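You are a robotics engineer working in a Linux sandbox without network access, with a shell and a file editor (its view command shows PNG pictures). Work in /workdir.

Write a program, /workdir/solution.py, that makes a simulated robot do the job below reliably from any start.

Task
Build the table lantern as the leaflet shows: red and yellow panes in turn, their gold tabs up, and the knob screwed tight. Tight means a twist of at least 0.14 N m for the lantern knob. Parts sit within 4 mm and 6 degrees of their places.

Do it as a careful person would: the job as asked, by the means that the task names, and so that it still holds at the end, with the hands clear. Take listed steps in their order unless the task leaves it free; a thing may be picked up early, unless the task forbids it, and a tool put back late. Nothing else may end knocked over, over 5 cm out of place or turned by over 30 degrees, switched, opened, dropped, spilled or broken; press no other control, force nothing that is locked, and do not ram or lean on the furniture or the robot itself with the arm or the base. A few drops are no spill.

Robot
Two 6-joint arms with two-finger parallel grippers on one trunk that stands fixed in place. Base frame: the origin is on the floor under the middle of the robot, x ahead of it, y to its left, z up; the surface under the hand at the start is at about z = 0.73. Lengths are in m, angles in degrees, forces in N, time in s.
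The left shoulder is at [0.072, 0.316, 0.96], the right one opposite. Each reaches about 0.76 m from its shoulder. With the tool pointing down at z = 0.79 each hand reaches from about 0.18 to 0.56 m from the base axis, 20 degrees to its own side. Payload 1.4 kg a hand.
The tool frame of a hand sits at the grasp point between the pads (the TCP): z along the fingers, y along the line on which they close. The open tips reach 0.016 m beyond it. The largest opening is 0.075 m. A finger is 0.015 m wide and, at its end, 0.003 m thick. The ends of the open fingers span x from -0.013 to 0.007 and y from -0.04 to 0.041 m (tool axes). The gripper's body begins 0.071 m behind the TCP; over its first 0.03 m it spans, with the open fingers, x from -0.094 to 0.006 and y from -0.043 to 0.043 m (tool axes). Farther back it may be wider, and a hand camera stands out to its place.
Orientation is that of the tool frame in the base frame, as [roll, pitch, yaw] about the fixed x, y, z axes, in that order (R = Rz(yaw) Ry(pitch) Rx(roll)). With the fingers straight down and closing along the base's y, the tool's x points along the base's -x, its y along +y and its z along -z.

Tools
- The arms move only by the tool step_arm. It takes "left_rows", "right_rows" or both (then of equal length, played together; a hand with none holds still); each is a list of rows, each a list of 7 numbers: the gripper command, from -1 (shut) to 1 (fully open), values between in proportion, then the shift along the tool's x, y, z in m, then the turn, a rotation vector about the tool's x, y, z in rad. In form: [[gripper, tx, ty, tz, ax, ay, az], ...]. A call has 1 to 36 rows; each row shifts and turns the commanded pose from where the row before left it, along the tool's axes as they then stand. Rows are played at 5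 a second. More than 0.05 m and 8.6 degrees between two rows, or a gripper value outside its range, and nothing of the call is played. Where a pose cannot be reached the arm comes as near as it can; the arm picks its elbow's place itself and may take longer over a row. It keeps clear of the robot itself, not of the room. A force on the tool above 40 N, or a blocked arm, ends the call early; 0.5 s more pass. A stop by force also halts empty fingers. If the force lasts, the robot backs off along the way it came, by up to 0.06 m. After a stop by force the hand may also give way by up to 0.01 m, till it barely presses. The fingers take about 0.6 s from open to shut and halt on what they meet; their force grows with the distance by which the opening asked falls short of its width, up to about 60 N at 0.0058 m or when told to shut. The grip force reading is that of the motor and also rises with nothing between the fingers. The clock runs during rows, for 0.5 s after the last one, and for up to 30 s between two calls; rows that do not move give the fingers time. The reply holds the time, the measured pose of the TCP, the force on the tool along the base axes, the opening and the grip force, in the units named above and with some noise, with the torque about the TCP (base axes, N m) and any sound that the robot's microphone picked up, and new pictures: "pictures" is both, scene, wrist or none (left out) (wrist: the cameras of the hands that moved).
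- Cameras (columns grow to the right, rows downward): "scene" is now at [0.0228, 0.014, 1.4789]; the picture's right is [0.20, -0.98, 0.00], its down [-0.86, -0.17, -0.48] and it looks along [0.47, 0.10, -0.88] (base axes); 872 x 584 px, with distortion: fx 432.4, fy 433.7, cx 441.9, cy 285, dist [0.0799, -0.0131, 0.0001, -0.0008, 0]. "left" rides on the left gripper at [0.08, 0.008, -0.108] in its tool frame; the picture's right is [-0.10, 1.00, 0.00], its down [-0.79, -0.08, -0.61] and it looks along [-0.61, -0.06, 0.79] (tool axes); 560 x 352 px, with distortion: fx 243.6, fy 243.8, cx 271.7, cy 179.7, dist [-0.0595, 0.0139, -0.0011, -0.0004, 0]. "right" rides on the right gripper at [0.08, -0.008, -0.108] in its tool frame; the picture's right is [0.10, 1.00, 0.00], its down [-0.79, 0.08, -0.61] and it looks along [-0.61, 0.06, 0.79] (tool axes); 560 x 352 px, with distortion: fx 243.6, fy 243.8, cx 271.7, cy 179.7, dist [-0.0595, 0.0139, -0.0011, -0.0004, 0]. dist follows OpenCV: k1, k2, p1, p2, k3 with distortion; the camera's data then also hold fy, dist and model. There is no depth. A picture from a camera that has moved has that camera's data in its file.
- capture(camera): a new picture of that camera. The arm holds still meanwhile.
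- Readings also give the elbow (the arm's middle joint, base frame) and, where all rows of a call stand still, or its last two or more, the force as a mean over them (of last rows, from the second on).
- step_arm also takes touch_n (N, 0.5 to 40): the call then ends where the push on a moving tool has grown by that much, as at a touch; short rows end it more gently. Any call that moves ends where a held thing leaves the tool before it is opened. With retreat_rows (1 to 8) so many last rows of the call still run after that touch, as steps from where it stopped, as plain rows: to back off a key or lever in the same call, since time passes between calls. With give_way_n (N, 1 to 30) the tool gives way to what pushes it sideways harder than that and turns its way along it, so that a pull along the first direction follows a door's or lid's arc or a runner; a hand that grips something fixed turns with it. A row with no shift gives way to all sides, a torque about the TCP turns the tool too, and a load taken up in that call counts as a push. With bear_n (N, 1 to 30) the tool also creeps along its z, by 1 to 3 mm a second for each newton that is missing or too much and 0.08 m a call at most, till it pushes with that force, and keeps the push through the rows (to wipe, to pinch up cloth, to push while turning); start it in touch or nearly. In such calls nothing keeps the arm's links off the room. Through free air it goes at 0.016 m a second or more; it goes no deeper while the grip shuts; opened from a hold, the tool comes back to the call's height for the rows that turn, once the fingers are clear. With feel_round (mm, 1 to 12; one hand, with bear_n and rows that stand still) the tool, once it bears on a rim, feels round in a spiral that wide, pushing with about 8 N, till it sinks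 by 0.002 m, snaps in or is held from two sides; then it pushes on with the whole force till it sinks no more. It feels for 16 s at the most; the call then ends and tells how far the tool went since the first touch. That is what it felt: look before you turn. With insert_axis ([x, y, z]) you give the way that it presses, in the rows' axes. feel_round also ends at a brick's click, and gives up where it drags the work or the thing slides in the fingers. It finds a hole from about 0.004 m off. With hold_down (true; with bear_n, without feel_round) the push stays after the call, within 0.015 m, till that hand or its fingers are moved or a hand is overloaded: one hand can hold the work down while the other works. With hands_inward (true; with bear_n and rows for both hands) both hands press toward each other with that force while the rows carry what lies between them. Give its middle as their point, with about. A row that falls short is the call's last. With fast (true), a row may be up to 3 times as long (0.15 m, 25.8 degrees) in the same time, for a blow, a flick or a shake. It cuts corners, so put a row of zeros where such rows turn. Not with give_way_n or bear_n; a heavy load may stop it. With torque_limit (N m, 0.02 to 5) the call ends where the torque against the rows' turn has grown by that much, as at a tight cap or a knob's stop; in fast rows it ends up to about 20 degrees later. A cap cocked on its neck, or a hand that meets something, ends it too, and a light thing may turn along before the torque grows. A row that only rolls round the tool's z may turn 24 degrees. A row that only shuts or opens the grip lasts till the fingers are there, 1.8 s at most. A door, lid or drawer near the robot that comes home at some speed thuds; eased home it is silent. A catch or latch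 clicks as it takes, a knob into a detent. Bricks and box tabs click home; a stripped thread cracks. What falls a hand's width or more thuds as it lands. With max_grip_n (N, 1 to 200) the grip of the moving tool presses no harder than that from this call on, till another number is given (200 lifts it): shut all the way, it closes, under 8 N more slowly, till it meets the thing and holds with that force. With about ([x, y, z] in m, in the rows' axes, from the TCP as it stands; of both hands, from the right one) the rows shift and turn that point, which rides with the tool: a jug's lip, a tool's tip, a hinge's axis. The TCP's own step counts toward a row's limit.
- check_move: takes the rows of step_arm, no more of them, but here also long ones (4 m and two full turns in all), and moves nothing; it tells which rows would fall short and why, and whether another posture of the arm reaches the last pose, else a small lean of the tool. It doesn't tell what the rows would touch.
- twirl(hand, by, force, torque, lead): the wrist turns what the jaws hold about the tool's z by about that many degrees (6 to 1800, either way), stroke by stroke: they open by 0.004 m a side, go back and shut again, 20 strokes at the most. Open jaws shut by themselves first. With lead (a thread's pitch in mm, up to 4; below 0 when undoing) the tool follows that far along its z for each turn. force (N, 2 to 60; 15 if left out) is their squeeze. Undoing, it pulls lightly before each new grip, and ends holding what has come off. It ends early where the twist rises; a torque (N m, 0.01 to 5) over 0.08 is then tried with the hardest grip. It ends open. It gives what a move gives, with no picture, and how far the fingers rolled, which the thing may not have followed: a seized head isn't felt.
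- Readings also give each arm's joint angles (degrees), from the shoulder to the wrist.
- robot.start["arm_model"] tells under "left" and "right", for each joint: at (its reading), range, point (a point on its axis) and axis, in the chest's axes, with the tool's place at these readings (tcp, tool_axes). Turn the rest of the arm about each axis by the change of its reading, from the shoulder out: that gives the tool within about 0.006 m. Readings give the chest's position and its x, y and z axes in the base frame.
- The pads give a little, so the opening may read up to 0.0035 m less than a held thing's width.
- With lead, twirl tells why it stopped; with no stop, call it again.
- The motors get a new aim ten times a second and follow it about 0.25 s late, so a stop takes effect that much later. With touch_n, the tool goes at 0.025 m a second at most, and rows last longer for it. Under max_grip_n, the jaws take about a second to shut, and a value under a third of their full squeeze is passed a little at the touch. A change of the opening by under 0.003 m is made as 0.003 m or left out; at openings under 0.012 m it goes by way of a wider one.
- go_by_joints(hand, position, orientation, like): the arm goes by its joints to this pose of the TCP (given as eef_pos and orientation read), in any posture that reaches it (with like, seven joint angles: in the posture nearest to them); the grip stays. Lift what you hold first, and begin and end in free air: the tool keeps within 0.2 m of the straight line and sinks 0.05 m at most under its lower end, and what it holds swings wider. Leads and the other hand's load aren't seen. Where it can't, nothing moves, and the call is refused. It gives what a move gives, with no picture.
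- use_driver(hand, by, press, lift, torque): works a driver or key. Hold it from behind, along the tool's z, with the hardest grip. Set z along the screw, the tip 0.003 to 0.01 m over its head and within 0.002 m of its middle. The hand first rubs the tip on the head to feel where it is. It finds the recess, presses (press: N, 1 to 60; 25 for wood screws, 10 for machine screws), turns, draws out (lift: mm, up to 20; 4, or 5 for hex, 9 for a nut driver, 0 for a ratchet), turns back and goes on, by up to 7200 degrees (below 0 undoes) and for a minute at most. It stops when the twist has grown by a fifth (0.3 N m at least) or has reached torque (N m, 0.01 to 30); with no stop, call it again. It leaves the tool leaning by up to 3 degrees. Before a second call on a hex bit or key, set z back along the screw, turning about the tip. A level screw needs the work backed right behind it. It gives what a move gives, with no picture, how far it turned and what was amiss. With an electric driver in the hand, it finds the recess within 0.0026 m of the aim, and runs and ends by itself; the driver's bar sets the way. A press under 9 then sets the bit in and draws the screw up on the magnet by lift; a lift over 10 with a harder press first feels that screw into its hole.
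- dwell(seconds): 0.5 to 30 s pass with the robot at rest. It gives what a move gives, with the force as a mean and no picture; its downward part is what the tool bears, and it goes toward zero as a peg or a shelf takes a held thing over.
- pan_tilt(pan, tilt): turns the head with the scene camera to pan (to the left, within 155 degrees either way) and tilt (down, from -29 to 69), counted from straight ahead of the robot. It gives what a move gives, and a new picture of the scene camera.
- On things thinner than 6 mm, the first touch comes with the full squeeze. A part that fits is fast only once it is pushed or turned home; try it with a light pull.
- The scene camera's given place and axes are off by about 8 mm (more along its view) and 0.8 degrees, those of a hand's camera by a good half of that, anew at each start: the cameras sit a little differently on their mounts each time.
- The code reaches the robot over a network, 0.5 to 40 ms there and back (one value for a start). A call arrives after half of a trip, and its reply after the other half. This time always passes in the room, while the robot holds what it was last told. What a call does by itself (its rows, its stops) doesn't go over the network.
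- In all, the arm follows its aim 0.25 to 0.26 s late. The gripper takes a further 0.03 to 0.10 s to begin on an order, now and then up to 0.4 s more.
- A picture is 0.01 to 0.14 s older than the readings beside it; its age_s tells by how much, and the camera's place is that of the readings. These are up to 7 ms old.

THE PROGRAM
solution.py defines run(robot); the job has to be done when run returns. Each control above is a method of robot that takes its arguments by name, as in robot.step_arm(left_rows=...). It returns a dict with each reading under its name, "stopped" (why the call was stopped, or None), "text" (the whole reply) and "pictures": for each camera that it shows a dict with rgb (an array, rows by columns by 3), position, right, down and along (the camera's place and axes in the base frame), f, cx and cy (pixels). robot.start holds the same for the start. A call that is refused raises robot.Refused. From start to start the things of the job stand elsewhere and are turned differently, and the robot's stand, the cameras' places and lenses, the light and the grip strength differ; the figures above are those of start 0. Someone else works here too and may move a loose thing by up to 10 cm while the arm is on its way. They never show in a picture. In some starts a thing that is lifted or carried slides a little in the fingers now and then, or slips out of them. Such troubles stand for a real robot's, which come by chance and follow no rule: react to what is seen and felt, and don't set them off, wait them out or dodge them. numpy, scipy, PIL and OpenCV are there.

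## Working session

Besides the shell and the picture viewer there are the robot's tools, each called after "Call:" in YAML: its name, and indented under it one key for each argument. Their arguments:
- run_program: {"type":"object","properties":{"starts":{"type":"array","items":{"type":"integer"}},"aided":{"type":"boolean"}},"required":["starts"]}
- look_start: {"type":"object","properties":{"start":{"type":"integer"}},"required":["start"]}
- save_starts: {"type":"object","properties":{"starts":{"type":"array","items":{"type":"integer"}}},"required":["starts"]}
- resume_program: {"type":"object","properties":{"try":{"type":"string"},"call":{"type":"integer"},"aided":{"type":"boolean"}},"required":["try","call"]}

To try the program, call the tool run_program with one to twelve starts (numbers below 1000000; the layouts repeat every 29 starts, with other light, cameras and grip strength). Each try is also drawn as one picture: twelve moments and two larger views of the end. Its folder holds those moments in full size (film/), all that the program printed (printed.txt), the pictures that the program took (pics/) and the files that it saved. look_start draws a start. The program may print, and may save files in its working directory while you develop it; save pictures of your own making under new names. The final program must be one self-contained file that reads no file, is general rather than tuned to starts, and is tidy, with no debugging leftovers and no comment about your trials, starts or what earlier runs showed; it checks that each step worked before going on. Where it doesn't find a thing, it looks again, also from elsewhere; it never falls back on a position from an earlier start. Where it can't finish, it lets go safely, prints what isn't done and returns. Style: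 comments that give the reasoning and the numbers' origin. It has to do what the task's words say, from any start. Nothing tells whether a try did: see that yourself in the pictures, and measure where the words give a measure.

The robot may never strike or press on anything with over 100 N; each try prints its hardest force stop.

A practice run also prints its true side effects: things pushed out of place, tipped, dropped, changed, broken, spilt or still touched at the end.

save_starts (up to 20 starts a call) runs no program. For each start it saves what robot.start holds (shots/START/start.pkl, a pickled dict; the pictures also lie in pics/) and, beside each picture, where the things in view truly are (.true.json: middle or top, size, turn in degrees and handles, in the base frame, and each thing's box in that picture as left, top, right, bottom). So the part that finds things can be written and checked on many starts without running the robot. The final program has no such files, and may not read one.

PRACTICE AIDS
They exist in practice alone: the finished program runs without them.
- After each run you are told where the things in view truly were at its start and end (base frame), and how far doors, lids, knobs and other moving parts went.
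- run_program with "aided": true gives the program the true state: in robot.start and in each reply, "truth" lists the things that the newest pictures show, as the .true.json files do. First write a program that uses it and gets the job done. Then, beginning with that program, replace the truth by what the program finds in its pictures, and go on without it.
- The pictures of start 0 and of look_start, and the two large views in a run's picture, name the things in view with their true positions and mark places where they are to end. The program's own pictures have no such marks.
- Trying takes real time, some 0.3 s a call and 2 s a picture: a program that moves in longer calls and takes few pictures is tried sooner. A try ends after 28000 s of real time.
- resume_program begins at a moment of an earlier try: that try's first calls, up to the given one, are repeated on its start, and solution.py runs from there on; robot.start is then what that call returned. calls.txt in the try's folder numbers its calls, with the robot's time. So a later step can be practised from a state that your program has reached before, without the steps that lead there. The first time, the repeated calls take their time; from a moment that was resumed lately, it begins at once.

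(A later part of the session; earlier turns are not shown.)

View /workdir/view/ov.png

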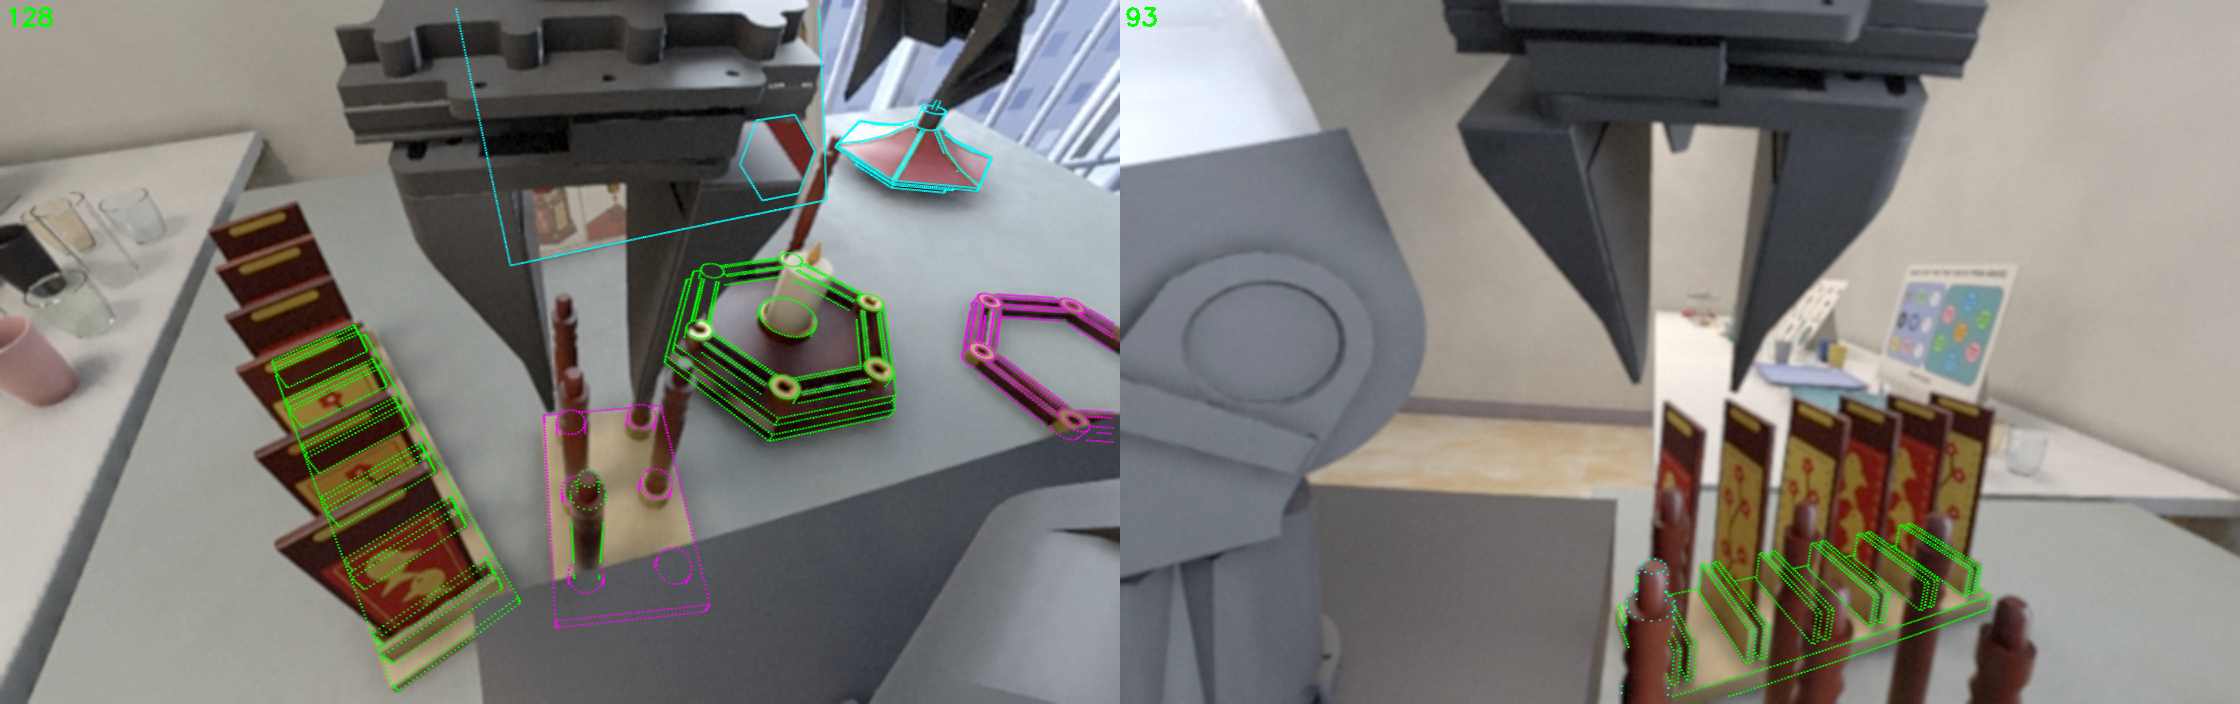

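```bash
cd /workdir && cat src/b_shape.py src/c_parts.py
```

```text
# ---------------------------------------------------------------- shapes

class Shape:
    """A rigid thing: the edges that show in a picture, and convex solids that hide and collide."""

    SPACING = 2.5 * MM      # between edge points: 2 to 4 pixels in a hand camera

    def __init__(self):
        self.points = np.zeros((0, 3))
        self.tangents = np.zeros((0, 3))
        self.faces = np.zeros((0, 3))       # for a marking, the normal of the face that it is on
        self.lathes = []
        self.planes = np.zeros((0, 4))
        self.first_plane = []
        self.solids = []
        self.corners = np.zeros((0, 3))
        self.skin = np.zeros((0, 3))

    def add_edges(self, points, tangents, at, face=0 * Z):
        self.points = np.vstack([self.points, apply(at, points)])
        self.tangents = np.vstack([self.tangents, tangents @ at[:3, :3].T])
        self.faces = np.vstack([self.faces, np.tile(at[:3, :3] @ face, (len(points), 1))])

    def line(self, a, b, at=EYE, face=0 * Z):
        a, b = np.asarray(a, float), np.asarray(b, float)
        count = max(1, int(np.linalg.norm(b - a) / self.SPACING))
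        share = (np.arange(count)[:, None] + 0.5) / count
        self.add_edges(a + share * (b - a), np.tile(unit(b - a), (count, 1)), at, face)

    def loop(self, corners, at=EYE, face=0 * Z):
        for a, b in zip(corners, np.roll(corners, -1, axis=0)):
            self.line(a, b, at, face)

    def circle(self, radius, z, at=EYE):
        angle = np.linspace(0, 2 * np.pi, max(12, int(2 * np.pi * radius / self.SPACING)), endpoint=False)
        c, s = np.cos(angle), np.sin(angle)
        self.add_edges(np.c_[radius * c, radius * s, z + 0 * c], np.c_[-s, c, 0 * c], at)

    def solid(self, corners, at=EYE):
        corners = apply(at, corners)
        hull = ConvexHull(corners)
        planes = np.unique(hull.equations.round(6), axis=0)
        self.first_plane.append(len(self.planes))
        self.planes = np.vstack([self.planes, planes])
        self.solids.append(corners)
        self.corners = np.vstack(self.solids)
        # Points all over the surface, one to a cell of 6 mm, stand for the solid as an obstacle.
        shares = np.array([(i, j, 24 - i - j) for i in range(25) for j in range(25 - i)]) / 24
        points = np.vstack([corners, *(shares @ corners[hull.simplices])])
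        self.skin = np.vstack([self.skin, points[np.unique(points // (6 * MM), axis=0, return_index=True)[1]]])

    def prism(self, outline, z0, z1, at=EYE, edges=True):
        low, high = (np.c_[outline, np.full(len(outline), z)] for z in (z0, z1))
        self.solid(np.vstack([low, high]), at)
        if edges:
            self.loop(low, at)
            self.loop(high, at)
            for a, b in zip(low, high):
                self.line(a, b, at)

    def lathe(self, profile, at=EYE, solid=True):
        """A convex turned body from (radius, z) pairs; its outline depends on the view."""
        if solid:
            self.solid(np.vstack([np.c_[polygon(r, 10), np.full(10, z)] for r, z in profile]), at)
        for (r0, z0), (r1, z1) in zip(profile, profile[1:]):
            count = max(1, int(np.hypot(r1 - r0, z1 - z0) / self.SPACING))
            share = (np.arange(count) + 0.5) / count
            self.lathes.append((at, r0 + share * (r1 - r0), z0 + share * (z1 - z0), (r1 - r0) / (z1 - z0)))

    def edges(self, eye):
        """All edge points and their tangents as seen from a place in the shape's own frame."""
        # At a grazing view, markings crowd so that they would be mistaken for the face's own edges.
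        plain = (unit(eye - self.points) * self.faces).sum(axis=1) >= 0.3 * np.linalg.norm(self.faces, axis=1)
        points, tangents = [self.points[plain]], [self.tangents[plain]]
        for at, r, z, slope in self.lathes:
            e = apply(inv(at), eye)
            # On the outline the surface normal (cos a, sin a, -slope) is square to the line of sight.
            cosine = (r + slope * (e[2] - z)) / max(np.hypot(e[0], e[1]), 1e-6)
            ok = np.abs(cosine) < 1
            for side in (-1, 1):
                a = np.arctan2(e[1], e[0]) + side * np.arccos(cosine[ok])
                c, s = np.cos(a), np.sin(a)
                points.append(apply(at, np.c_[r[ok] * c, r[ok] * s, z[ok]]))
                tangents.append(unit(np.c_[slope * c, slope * s, 1 + 0 * c]) @ at[:3, :3].T)
        return np.vstack(points), np.vstack(tangents)

    def hides(self, points, eye, grow):
        """Which of the lines from the points to the eye pass through the shape, grown by so much."""
        if not self.first_plane:
            return np.zeros(len(points), bool)
        normals, offsets = self.planes[:, :3], self.planes[:, 3] - grow
        start = (points @ normals.T + offsets).astype(np.float32)
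        change = (normals @ eye + offsets).astype(np.float32) - start
        crossing = -start / np.where(np.abs(change) < 1e-9, 1e-9, change)
        enter = np.maximum.reduceat(np.where(change < 0, crossing, 0), self.first_plane, axis=1)
        leave = np.minimum.reduceat(np.where(change >= 0, crossing, 1), self.first_plane, axis=1)
        return (np.maximum(enter, 0) < np.minimum(leave, 1)).any(axis=1)

    def distance(self, points):
        """A lower bound of each point's distance from the shape; below 0 inside it."""
        heights = points @ self.planes[:, :3].T + self.planes[:, 3]
        return np.maximum.reduceat(heights, self.first_plane, axis=1).min(axis=1)


class Group:
    """Several shapes, as (shape, pose) pairs, that are matched to a picture as one."""

    def __init__(self, members):
        self.members = members
        self.skin = np.vstack([apply(T, shape.skin) for shape, T in members])

    def edges(self, eye):
        each = [(T, *shape.edges(apply(inv(T), eye))) for shape, T in self.members]
        return np.vstack([apply(T, points) for T, points, _ in each]), np.vstack([along @ T[:3, :3].T for T, _, along in each])

    def hides(self, points, eye, grow):
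        hidden = np.zeros(len(points), bool)
        for shape, T in self.members:
            hidden[~hidden] = shape.hides(apply(inv(T), points[~hidden]), apply(inv(T), eye), grow)
        return hidden


def polygon(radius, count=6):
    angle = np.arange(count) * 2 * np.pi / count
    return radius * np.c_[np.cos(angle), np.sin(angle)]


def rectangle(length, width):
    return np.array([[1, 1], [-1, 1], [-1, -1], [1, -1]]) * [length / 2, width / 2]




# ---------------------------------------------------------------- the parts
# Sizes are in mm, measured in calibrated pictures. Each part's frame has z up from its bottom;
# the hexagons have a corner on x.

TABLE, JAW_SPAN = 0.73, 0.075
TABLE_SIZE = np.array([0.7, 1.19])
SOCKETS = [pose(85 * MM * heading(k * 60 * DEG)) for k in range(6)]
# A slot's y points outward, as a pane's does, and its x along the side.
SLOTS = [pose(73.6 * MM * heading((k * 60 + 30) * DEG), (k - 1) * 60 * DEG * Z) for k in range(6)]
COLLARS = [pose(np.array([55 * i, 27 * j, 20]) * MM) for i in (-1, 0, 1) for j in (-1, 1)]
BAYS = [pose(np.array([0, 50 * i - 125, 14]) * MM) for i in range(6)]
FLOOR, CROWN, PANE = np.array([26, 155, 153]) * MM      # the foot's floor and the crown's seat over the table; a pane's height


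def mm(*values):
    return np.array(values, float) * MM


def add_rails(shape, profile, edges):
    """The pair of rails on each side of a hexagon, from (distance to the slot's middle, z) pairs."""
    for at in SLOTS:
        for side in (-1, 1):
            shape.solid(mm(*[(x, side * y, z) for y, z in profile for x in (-35, 35)]), at)
            for y, z in edges:
                shape.line(mm(-31, side * y, z), mm(31, side * y, z), at)


def foot_shape():
    shape = Shape()
    shape.prism(polygon(112 * MM), 2.3 * MM, 11.8 * MM)
    shape.prism(polygon(106.1 * MM), 16.5 * MM, 26.2 * MM)
    for radius, top, at in [(24.7, 38, EYE)] + [(11.1, 40, at) for at in SOCKETS]:
        shape.lathe(mm((radius, 26.2), (radius, top)), at)
        shape.circle(radius * MM, top * MM, at)
    add_rails(shape, [(3, 26.2), (3, 35.3), (5.8, 37.3), (8.3, 37.3), (8.3, 26.2)], [(5.8, 37.3), (8.3, 37.3), (8.3, 26.2)])
    return shape


def crown_shape():
    shape = Shape()
    for at in SOCKETS:
        shape.lathe(mm((11.1, 0), (11.1, 11.7)), at)
        for radius, z in mm((11.1, 0), (11.1, 11.7), (5.1, 11.7)):
            shape.circle(radius, z, at)
    add_rails(shape, [(3.2, 0), (3.2, 9.7), (5, 11.7), (11, 11.7), (11, 0)], [(3.2, 0), (5, 11.7), (11, 11.7), (11, 0)])
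    return shape


def candle_shape():
    shape = Shape()
    shape.lathe(mm((17.7, 0), (18.8, 2), (18.8, 68), (17.7, 70)))
    shape.circle(18.3 * MM, 0.7 * MM)
    shape.circle(18.3 * MM, 69.5 * MM)
    shape.lathe(mm((2, 74), (5, 81), (1, 94)))
    return shape


def post_shape():
    shape = Shape()
    for radius, low, high in [(4.5, 1, 13), (7.5, 13, 22), (7.5, 42, 99), (7.5, 119, 128), (4.5, 128, 140)]:
        shape.lathe(mm((radius, low), (radius, high)))
    for radius, z in mm((3.8, 0), (7.5, 13), (7.5, 128), (3.8, 141)):
        shape.circle(radius, z)
    shape.prism(polygon(6.5 * MM, 8), 13 * MM, 128 * MM, edges=False)
    return shape


def stand_shape():
    shape = Shape()
    shape.prism(rectangle(150 * MM, 95 * MM), 0, 17 * MM)
    for at in COLLARS:
        shape.lathe(mm((10.7, -3), (10.7, 14)), at)
        shape.circle(10.7 * MM, 14 * MM, at)
    return shape


def pane_shape():
    shape = Shape()
    shape.prism(rectangle(59.6 * MM, 5 * MM), 0, PANE)
    for y in (-2.5, 2.5):
        shape.loop(mm((-26.3, y, 14.5), (26.3, y, 14.5), (26.3, y, 124.5), (-26.3, y, 124.5)), face=np.sign(y) * Y)
        for z in (144.3, 150.7):
            shape.line(mm(-16, y, z), mm(16, y, z), face=np.sign(y) * Y)
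    return shape


def ground_shape():
    """The rim of a pane's picture, where only the ground colour shows."""
    shape = Shape()
    shape.prism(rectangle(59.6 * MM, 5 * MM), 0, PANE, edges=False)
    for y in (-2.5, 2.5):
        shape.loop(mm((-22, y, 20), (22, y, 20), (22, y, 119), (-22, y, 119)), face=np.sign(y) * Y)
    return shape


def rack_shape():
    shape = Shape()
    shape.prism(rectangle(84 * MM, 284 * MM), 0, 12.4 * MM)
    for at in BAYS:
        for y in (-5, 5):
            shape.prism(rectangle(73 * MM, 4 * MM), 0, 23 * MM, at @ pose(mm(0, y, 0)))
    return shape


def roof_shape(whole=True):
    """Not whole: only the boss and its stud count in a picture."""
    shape = Shape()
    for radius, low, high in mm((70.3, 0, 8.2), (79, 8.2, 23.3), (108, 23.3, 27.1)):
        shape.prism(polygon(radius), low, high, edges=whole)
    ridge = mm((107.2, 27.2), (73.6, 34.1), (44.4, 45.7), (17.7, 64.3))
    for (r0, z0), (r1, z1) in zip(ridge, ridge[1:]):
        shape.solid(np.vstack([np.c_[polygon(r), np.full(6, z - MM)] for r, z in ((r0, z0), (r1, z1))]))
        for corner in spins(6) if whole else []:
            rod = corner @ pose([r0, 0, z0], np.arctan2(r1 - r0, z1 - z0) * Y)
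            shape.lathe([(1.8 * MM, 0), (1.8 * MM, np.hypot(r1 - r0, z1 - z0))], rod, solid=False)
    shape.lathe(mm((14.7, 64.5), (14.7, 86.5)))
    shape.circle(14.7 * MM, 64.5 * MM)
    shape.circle(14.7 * MM, 86.5 * MM)
    shape.lathe(mm((2.7, 86.5), (2.7, 97), (1.7, 99)))
    return shape


def knob_shape():
    shape = Shape()
    shape.lathe(mm((14, 0), (14, 16), (5.7, 21.4)))
    shape.lathe(mm((5.7, 21.4), (8.3, 27.2), (2.6, 36.5)))
    for radius, z in mm((14, 0), (14, 16), (2.6, 36.5)):
        shape.circle(radius, z)
    return shape


def leaflet_shape():
    """An A3 board that leans back, with the edges of its title and of the hexagon printed on it."""
    shape, board = Shape(), pose(turn=31 * DEG * Y)
    shape.loop(mm((0, 212, 0), (0, -212, 0), (0, -212, 301), (0, 212, 301)), board)
    shape.loop(np.c_[np.zeros(6), polygon(55 * MM) + mm(-142, 63)], board)
    for z in (277, 294):
        shape.line(mm(0, 198, z), mm(0, -34, z), board)
    for y, z in itertools.product(np.arange(-159, 160, 106), (50, 150, 251)):
        shape.prism(rectangle(6 * MM, 106 * MM), -50 * MM, 50 * MM, board @ pose(mm(3.5, y, z)), edges=False)
    return shape


def table_shape():
    """The far edge and the two sides; the near edge may lie under the robot's platform."""
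    shape, corners = Shape(), np.c_[rectangle(*TABLE_SIZE), np.zeros(4)]
    for a, b in ((1, 0), (0, 3), (3, 2)):
        shape.line(corners[a], corners[b])
    return shape


@lru_cache(maxsize=None)
def jaw_shape(gap):
    """Fingers and gripper body in the tool's frame, at an opening in mm."""
    shape = Shape()
    for side in (-1, 1):
        def corners(*points):
            return mm(*[(x, side * (gap / 2 + y), z) for x, y, z in points])

        # Cross-sections: z, the far edge's x, the pad's y, the back's y. The near face is at x = 6.
        sections = [(15, -7, -0.6, 2.9), (-12.3, -31, 0.9, 7.3), (-50, -66, 3, 23.1), (-66, -80, 4, 27)]
        for pair in zip(sections, sections[1:]):
            shape.solid(corners(*[(x, y, z) for z, far, pad, back in pair for x in (6, far) for y in (pad, back)]))
        lines = [((6, 2.85, 12.8), (6, 7.3, -12.3)), ((6, 7.3, -12.3), (6, 23.1, -50))]
        if gap > 30:
            lines += [((-6.8, -0.58, 12.8), (-47, 2.1, -30)), ((6, -0.58, 12.8), (6, 3, -50))]
        for line in lines:
            shape.line(*corners(*line))
    shape.solid(mm(*[(x, y, z) for x in (-94, 7) for y in (-52, 52) for z in (-65, -100)]))
    return shape


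def wrist_shape():
    """The gripper's motor and the hand camera on its stalk, in the tool's frame."""
    shape = Shape()
    shape.prism(polygon(40 * MM, 8), -200 * MM, -100 * MM, pose(mm(-44, 0, 0)), edges=False)
    shape.prism(rectangle(34 * MM, 48 * MM), -28 * MM, 3 * MM, pose(mm(80, 0, -108), -37.6 * DEG * Y), edges=False)
    shape.solid(mm(*[(x, y, z) for x in (-10, 85) for y in (-15, 15) for z in (-115, -145)]))
    return shape


def link_shape(length, near, far):
    """A link along z; it stands out by `near` on the inside of the arm's bend and by `far` outside."""
    shape = Shape()
    shape.solid(mm(*[(x, y, z) for x in (near, -far) for y in (-38, 38) for z in (-35, length + 35)]))
    return shape


def trunk_shape():
    """The robot's own platform and the pole of its head, in the room's frame."""
    shape = Shape()
    for y in np.arange(-387, 388, 86):
        shape.prism(rectangle(130 * MM, 86 * MM), 0.77, 0.872, pose(mm(97, y, 0)), edges=False)
    for z in np.arange(0.87, 1.5, 0.1):
        shape.prism(polygon(36 * MM, 8), z, z + 0.1, pose(mm(-55, 0, 0)), edges=False)
    return shape
```

```bash
cd /workdir && cat src/d_view.py src/e_parts_how.py
```

```text
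# ---------------------------------------------------------------- pictures

class View:
    """One picture, with its lens and the edge maps that shapes are matched against."""

    BINS = 8                # edge directions told apart in the coarse search

    def __init__(self, picture):
        self.rgb = picture['rgb'].astype(np.float32) / 255
        self.height, self.width = self.rgb.shape[:2]
        self.focal = np.array([picture['f'], picture.get('fy', picture['f'])])
        self.centre = np.array([picture['cx'], picture['cy']])
        self.dist = np.asarray(picture.get('dist', np.zeros(5)), float)
        axes = np.c_[picture['right'], picture['down'], picture['along']]
        self.read = pose(picture['position'], Rotation.from_matrix(axes).as_matrix())
        # Edges are located in the picture as it is, but their strength counts against the
        # brightness around them, so that dark wood in shadow weighs like a lit table.
        self.smooth = cv2.GaussianBlur(self.rgb, (0, 0), 0.6)
        self.level = np.sqrt(cv2.GaussianBlur(self.rgb.max(axis=2), (0, 0), 2.0) + 0.05)
        self.maps = {}

    def project(self, points):
        """Pixels of points given in the camera's frame."""
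        x, y = np.moveaxis(points[..., :2] / np.maximum(points[..., 2:], 0.01), -1, 0)
        k1, k2, p1, p2, k3 = self.dist
        r2 = np.minimum(x * x + y * y, 3.0)     # the lens formula holds only inside the picture
        radial = 1 + r2 * (k1 + r2 * (k2 + r2 * k3))
        u = x * radial + 2 * p1 * x * y + p2 * (r2 + 2 * x * x)
        v = y * radial + 2 * p2 * x * y + p1 * (r2 + 2 * y * y)
        return np.stack([u, v], axis=-1) * self.focal + self.centre

    def rays(self, pixels):
        """Lines of sight (z = 1) of pixels."""
        matrix = np.array([[self.focal[0], 0, self.centre[0]], [0, self.focal[1], self.centre[1]], [0, 0, 1]])
        flat = cv2.undistortPoints(np.asarray(pixels, float).reshape(-1, 1, 2), matrix, self.dist)[:, 0]
        return np.c_[flat, np.ones(len(flat))]

    def inside(self, pixels, margin=3):
        return ((pixels > margin) & (pixels < [self.width - 1 - margin, self.height - 1 - margin])).all(axis=-1)

    @staticmethod
    def sample(image, pixels):
        """Image values at a table (rows x columns x 2) of pixels."""
        return cv2.remap(image, pixels.astype(np.float32), None, cv2.INTER_LINEAR, borderMode=cv2.BORDER_REPLICATE)

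    def warm(self, table):
        """Where the picture is redder or yellower than the grey table (these pixels), as every part is."""
        red, _, blue = cv2.split(cv2.GaussianBlur(self.rgb, (0, 0), 1.2))
        warmth = (red - blue) / (red + blue + 0.05)
        local = cv2.morphologyEx(warmth, cv2.MORPH_TOPHAT, np.ones((171, 171), np.uint8))
        return (local > 0.05) & (warmth > np.median(warmth[table]) + 0.03)

    def depths(self, hiders):
        """How far off the known shapes are in the pixels that they take up, with a rim of two; 9 m elsewhere."""
        depth = np.full((self.height, self.width), 9, np.float32)
        solids = [apply(T, corners) for shape, T, _ in hiders for corners in shape.solids]
        for seen in sorted(solids, key=lambda seen: -seen[:, 2].mean()):
            if seen[:, 2].min() > 0.02:
                cv2.fillConvexPoly(depth, cv2.convexHull(np.rint(self.project(seen)).astype(np.int32)), seen[:, 2].mean())
        depth[[0, -1]] = depth[:, [0, -1]] = 0
        return cv2.erode(depth, np.ones((5, 5), np.uint8))

    def index(self, pixels):
        """Row and column of the nearest pixels inside the picture."""
        return (np.clip(pixels[..., 1] + 0.5, 0, self.height - 1).astype(int),
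                np.clip(pixels[..., 0] + 0.5, 0, self.width - 1).astype(int))

    def edge_map(self, reach):
        """For each direction, how well an edge runs within about `reach` pixels of each pixel."""
        if reach not in self.maps:
            gx, gy = (cv2.Sobel(self.smooth, cv2.CV_32F, *order, scale=1 / 8) for order in ((1, 0), (0, 1)))
            xx, xy, yy = ((a * b).sum(axis=2) / self.level ** 2 for a, b in ((gx, gx), (gx, gy), (gy, gy)))
            layers = []
            for angle in np.arange(self.BINS) * np.pi / self.BINS:
                c, s = np.cos(angle), np.sin(angle)
                across = np.maximum(c * c * xx + 2 * c * s * xy + s * s * yy, 0)
                layer = (across / (xx + yy + 1e-6)) ** 3 * across / (across + 0.08 ** 2)
                if reach > 1:
                    disc = cv2.getStructuringElement(cv2.MORPH_ELLIPSE, (reach | 1, reach | 1))
                    layer = cv2.dilate(layer.astype(np.float32), disc)
                layer = cv2.GaussianBlur(layer.astype(np.float32), (0, 0), 0.6 * reach)
                # Clutter has edges everywhere; taking off part of the local mean keeps it from attracting.
                layer -= 0.5 * cv2.GaussianBlur(layer, (0, 0), 2 * reach + 3)
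                layer[[0, -1]] = layer[:, [0, -1]] = 0
                layers.append(layer)
            self.maps[reach] = np.array(layers)
        return self.maps[reach]

    def edge_score(self, pixels, normals, reach):
        """Edge-map values at the pixels, for edges with these normals."""
        layer = np.rint(np.arctan2(normals[..., 1], normals[..., 0]) * self.BINS / np.pi).astype(int) % self.BINS
        return self.edge_map(reach)[(layer, *self.index(pixels))]

    def nearest_edges(self, pixels, normals, reach):
        """Along each normal: the distance to the likeliest edge, its weight (0: none) and its way to the light."""
        step = 0.5
        steps = np.arange(-reach - 1.5, reach + 1.51, step)
        along = normals[:, ::-1] * [1, -1]
        line = pixels[:, None] + steps[None, :, None] * normals[:, None]
        profile = sum(self.sample(self.smooth, line + t * along[:, None]) for t in (-1, 0, 1)) / 3
        change = profile[:, 2:] - profile[:, :-2]
        slope = np.linalg.norm(change, axis=2) / self.sample(self.level, pixels[:, None])
        before, middle, after = slope[:, :-2], slope[:, 1:-1], slope[:, 2:]
        steps = steps[2:-2]
        merit = middle * ((middle >= before) & (middle > after)) * np.exp(-0.5 * (steps / (0.6 * reach)) ** 2)
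        best = (np.arange(len(pixels)), merit.argmax(axis=1))
        bend = np.minimum(before[best] - 2 * middle[best] + after[best], -1e-9)
        distance = steps[best[1]] + step * np.clip(0.5 * (before[best] - after[best]) / bend, -0.5, 0.5)
        # Grain alone gives slopes up to about 0.02.
        weight = np.clip((middle[best] - 0.02) / 0.08, 0, 1) * (merit[best] > 0)
        return distance, weight, unit(change[:, 1:-1][best] + 1e-9).sum(axis=1) / np.sqrt(3)


def visible_edges(view, shape, T, hiders):
    """The edge points of a shape at T (camera frame) that show: points, tangents in its own frame.

    hiders lists (shape, pose in the camera frame, margin) of all else that may be in the way.
    """
    eye = inv(T)[:3, 3]
    points, tangents = shape.edges(eye)
    seen = apply(T, points)
    keep = (seen[:, 2] > 0.03) & view.inside(view.project(seen))
    points, tangents = points[keep], tangents[keep]
    for other, place, margin in [(shape, T, -0.3 * MM)] + hiders:
        back = inv(place)
        keep = ~other.hides(apply(back @ T, points), back[:3, 3], margin)
        points, tangents = points[keep], tangents[keep]
    return points, tangents


def edge_pixels(view, T, points, tangents):
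    """Pixels, picture normals and foreshortening (pixels per edge point) of edge points."""
    pixels = view.project(apply(T, points))
    along = view.project(apply(T, points + 0.1 * Shape.SPACING * tangents)) - pixels
    length = np.linalg.norm(along, axis=1) + 1e-9
    return pixels, along[:, ::-1] * [1, -1] / length[:, None], 10 * length


class Search:
    """What a picture leaves unexplained: the warm pixels that no known thing takes up."""

    def __init__(self, view, camera, table, places, hiders):
        self.view, self.camera, self.places = view, camera, places
        self.depths = view.depths(hiders)
        # Beyond the table's edges lies a wooden floor, as warm as any part, so pixels there tell nothing.
        pixels = np.dstack(np.meshgrid(np.arange(1.5, view.width, 4), np.arange(1.5, view.height, 4)))
        rays = view.rays(pixels) @ camera[:3, :3].T
        spots = camera[:3, 3] + rays * (TABLE - camera[2, 3]) / np.minimum(rays[:, 2:], -1e-3)
        beyond = (np.abs(apply(inv(table), spots)[:, :2]) > TABLE_SIZE / 2 - 10 * MM).any(axis=1)
        self.covered = (self.depths < 9) | (cv2.resize(beyond.reshape(pixels.shape[:2]) * 1.0, (view.width, view.height)) > 0.5)
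        self.fresh = ~self.covered & (view.warm(~self.covered) if (~self.covered).sum() > 1000 else False)

    def fills(self, points):
        """The share of points (camera frame, ... x n x 3) that are not on bare table; 0 unless some explain fresh pixels."""
        where = self.view.index(self.view.project(points))
        return (self.fresh | self.covered)[where].mean(axis=-1) * (self.fresh[where].mean(axis=-1) > 0.15)

    def poses(self, shape, rests):
        """Tries a shape in each rest pose at each place; returns the best few distinct poses in the room."""
        random, back, view = np.random.default_rng(0), inv(self.camera), self.view
        shifts = (self.places @ back[:3, :3].T).astype(np.float32)
        skin, outlines, found = random.choice(shape.skin, 32), {}, []
        reach = 3 if self.camera[2, 3] > TABLE + 0.5 else 5       # about half the places' spacing, in pixels
        for rest in rests:
            T, kept = back @ rest, np.arange(len(shifts))
            for count in (6, 32):
                filled = self.fills(apply(T, skin[:count]).astype(np.float32) + shifts[kept, None])
                kept, filled = kept[filled > 0.65], filled[filled > 0.65]
            # Which edges show changes little within some 15 degrees of view.
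            eyes = (self.camera[:3, 3] - self.places[kept] - rest[:3, 3]) @ rest[:3, :3]
            sides = np.rint(4 * unit(eyes))
            for key in np.unique(sides, axis=0):
                same = (sides == key).all(axis=1)
                if tuple(key) not in outlines:
                    points, tangents = shape.edges(eyes[same][0])
                    shown = random.permutation(len(points))[:600]
                    shown = shown[~shape.hides(points[shown], eyes[same][0], -0.3 * MM)][:150]
                    outlines[tuple(key)] = points[shown], points[shown] + MM * tangents[shown]
                seen, ahead = (apply(T, points).astype(np.float32) + shifts[kept[same], None] for points in outlines[tuple(key)])
                pixels = view.project(seen)
                shows = seen[..., 2] < self.depths[view.index(pixels)]
                scores = view.edge_score(pixels, (view.project(ahead) - pixels)[..., ::-1] * [1, -1], reach) * shows
                scores = scores.mean(axis=1) / np.sqrt(shows.mean(axis=1) + 0.01) + 0.1 * filled[same]
                found += [(score, place, rest) for score, place in zip(scores, self.places[kept[same]])]
        best, apart = [], max(12 * MM, 0.1 * np.ptp(skin, axis=0).max())
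        for _, place, rest in sorted(found, key=lambda entry: -entry[0])[:600]:
            T = pose(place) @ rest
            if len(best) < 8 and all(np.abs(apply(T, skin) - apply(other, skin)).max() > apart for other in best):
                best.append(T)
        return best


# ---------------------------------------------------------------- how each part is held and fitted

PAD = pose(mm(0, 0, 8))     # the middle of the pads' ends, where they touch first
AROUND = range(0, 360, 15)

# holds: tool poses in the part's frame; width and opening of the jaws in m; squeeze in N;
# tilt: the tool's lean from upright, in degrees, that serves best; flat: the pads lie on flat faces.
Grip = namedtuple('Grip', 'holds width opening squeeze tilt flat', defaults=[False])

# entry: the part's height over its seat at the first touch; rest: the height at which it is let go;
# points: the places on it that must meet their counterparts, to within `tolerance`;
# play: how loosely it sits, in mm and degrees.
Joint = namedtuple('Joint', 'entry rest points tolerance play')

# period: the turn in degrees after which it looks the same (0: any); rests: how it can lie on the table;
# share: how much of its outline a picture must show; weight in N; rise: the height from which the fingers
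# come down on it, clear of its top, and the lift that frees it;
# grips and side_grips: for when it is upright and when it lies on its side.
Kind = namedtuple('Kind', 'shape period rests share weight rise grips side_grips joint',
                  defaults=(0.5, 0, 0, (), (), None))


def grasps(place, facings, pitches, at=EYE):
    """Tool poses, in a part's frame, that have the pads at a place; angles in degrees."""
    return np.array([at @ grasp(place, f * DEG, p * DEG) @ inv(PAD) for p in pitches for f in facings])


def side_grasps(place, facing=180):
    """Holds on a lying part from above, with the hand either way round, leaning toward the part's top."""
    pitches = np.arange(45, 91, 5)
    return np.vstack([grasps(place, [facing], pitches), grasps(place, [facing + 180], -pitches)])


def rolled(holds, angles):
    """Holds turned either way about a round part's axis."""
    return np.vstack([pose(turn=side * angle * DEG * Z) @ holds for angle in angles for side in (-1, 1)])


def lying(height, middle, up=X):
    """A part on its side, with the axis `up` upward and its middle over the origin."""
    turn = np.array([Z, np.cross(up, Z), up])
    return pose(height * MM * Z, turn) @ pose(-middle * MM * Z)


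TIP = np.zeros((1, 3))
KINDS = {
    'foot': Kind(foot_shape(), 60, [EYE], 0.5, 8.0, 40 * MM,
                 [Grip(grasps(mm(0, 0, 37), AROUND, (5, 15, 25, 35)), 49.4 * MM, 62 * MM, 60, 10)]),
    'roof': Kind(roof_shape(), 60, [EYE], 0.4, 2.5, 50 * MM,
                 [Grip(grasps(mm(0, 0, 79), AROUND, range(5, 61, 5)), 30 * MM, 50 * MM, 60, 25)], (),
                 Joint(14 * MM, 0, np.c_[polygon(70 * MM), np.zeros(6)], 1.2 * MM, ([1, 1, .5], [.3, .3, 1.5]))),
    # The crown is held across the two rails of one side.
    'crown': Kind(crown_shape(), 60, [EYE], 0.5, 0.8, 50 * MM,
                  [Grip(np.vstack([grasps(mm(0, 0, 10.5), (0, 180), range(0, 41, 10), at) for at in SLOTS]),
                        22 * MM, 45 * MM, 60, 20, True)], (),
                  Joint(13 * MM, 0, np.array(SOCKETS)[:, :3, 3], 1.2 * MM, ([1, 1, .5], [.3, .3, .5]))),
    'rack': Kind(rack_shape(), 180, [EYE], 0.45),
    'stand': Kind(stand_shape(), 180, [EYE], 0.45),
    'leaflet': Kind(leaflet_shape(), 90, [EYE], 0.4),
    'post': Kind(post_shape(), 0, [lying(7.5, 70.5)], 0.4, 0.3, 70 * MM,
                 [Grip(grasps(mm(0, 0, 92), AROUND, range(15, 46, 5)), 16 * MM, 32 * MM, 60, 25),
                  Grip(grasps(mm(0, 0, 138), AROUND, range(5, 46, 10)), 9.5 * MM, 24 * MM, 60, -10)],
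                 [Grip(side_grasps(mm(3.5, 0, 80)), 16 * MM, 36 * MM, 60, 20)],
                 Joint(13.5 * MM, 0, TIP, 0.7 * MM, ([.4, .4, .5], [.5, .5, 0]))),
    # A pane is held at its tab, by the faces or by the edges, and let go before the fingers meet the crown.
    'pane': Kind(pane_shape(), 360, [lying(2.5, 76.5, Y)], 0.5, 0.3, 40 * MM,
                 [Grip(grasps(mm(0, 0, 147), (0, 180), range(-10, 51, 5)), 5 * MM, 22 * MM, 40, 20, True),
                  Grip(grasps(mm(0, 0, 147), (90, 270), range(20, 61, 5)), 60 * MM, 72 * MM, 20, 25)],
                 [Grip(side_grasps(mm(0, 7.5, 140), 270), 60 * MM, 75 * MM, 30, 20)],
                 Joint(141 * MM, 6 * MM, mm((-30, 0, 0), (30, 0, 0)), 0.7 * MM, ([.7, .5, .5], [.3, .3, .5]))),
    'candle': Kind(candle_shape(), 0, [EYE, lying(19, 35)], 0.4, 0.6, 65 * MM,
                   [Grip(grasps(mm(0, 0, 55), AROUND, range(5, 51, 5)), 38 * MM, 55 * MM, 20, 25)],
                   [Grip(side_grasps(mm(0, 0, 50)), 38 * MM, 58 * MM, 30, 20)],
                   Joint(12 * MM, 0, TIP, 0.6 * MM, ([.7, .7, .5], [.3, .3, 0]))),
    # The knob slides 7 mm onto the stud before the thread takes. Where it lies hard by something tall, the hand
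    # leans away from that, or takes it by its slim finial.
    'knob': Kind(knob_shape(), 0, [lying(14, 18), EYE], 0.5, 0.3, 40 * MM,
                 [Grip(grasps(mm(0, 0, 11.5), AROUND, range(20, 46, 5)), 28 * MM, 50 * MM, 30, 35)],
                 [Grip(side_grasps(mm(0, 0, 11)), 28 * MM, 50 * MM, 30, 20),
                  Grip(rolled(side_grasps(mm(3.5, 0, 11)), (13, 25)), 28 * MM, 38 * MM, 30, 0),
                  Grip(rolled(side_grasps(mm(3, 0, 27.5)), (25, 30, 35)), 17 * MM, 26 * MM, 30, -30)],
                 Joint(7 * MM, 0, TIP, 0.4 * MM, ([.5, .5, 1], [1, 1, 0]))),
}


def flat(T):
    """The upright pose on the table below T, with the same heading."""
    return pose([*T[:2, 3], TABLE], yaw_of(T) * Z)
```

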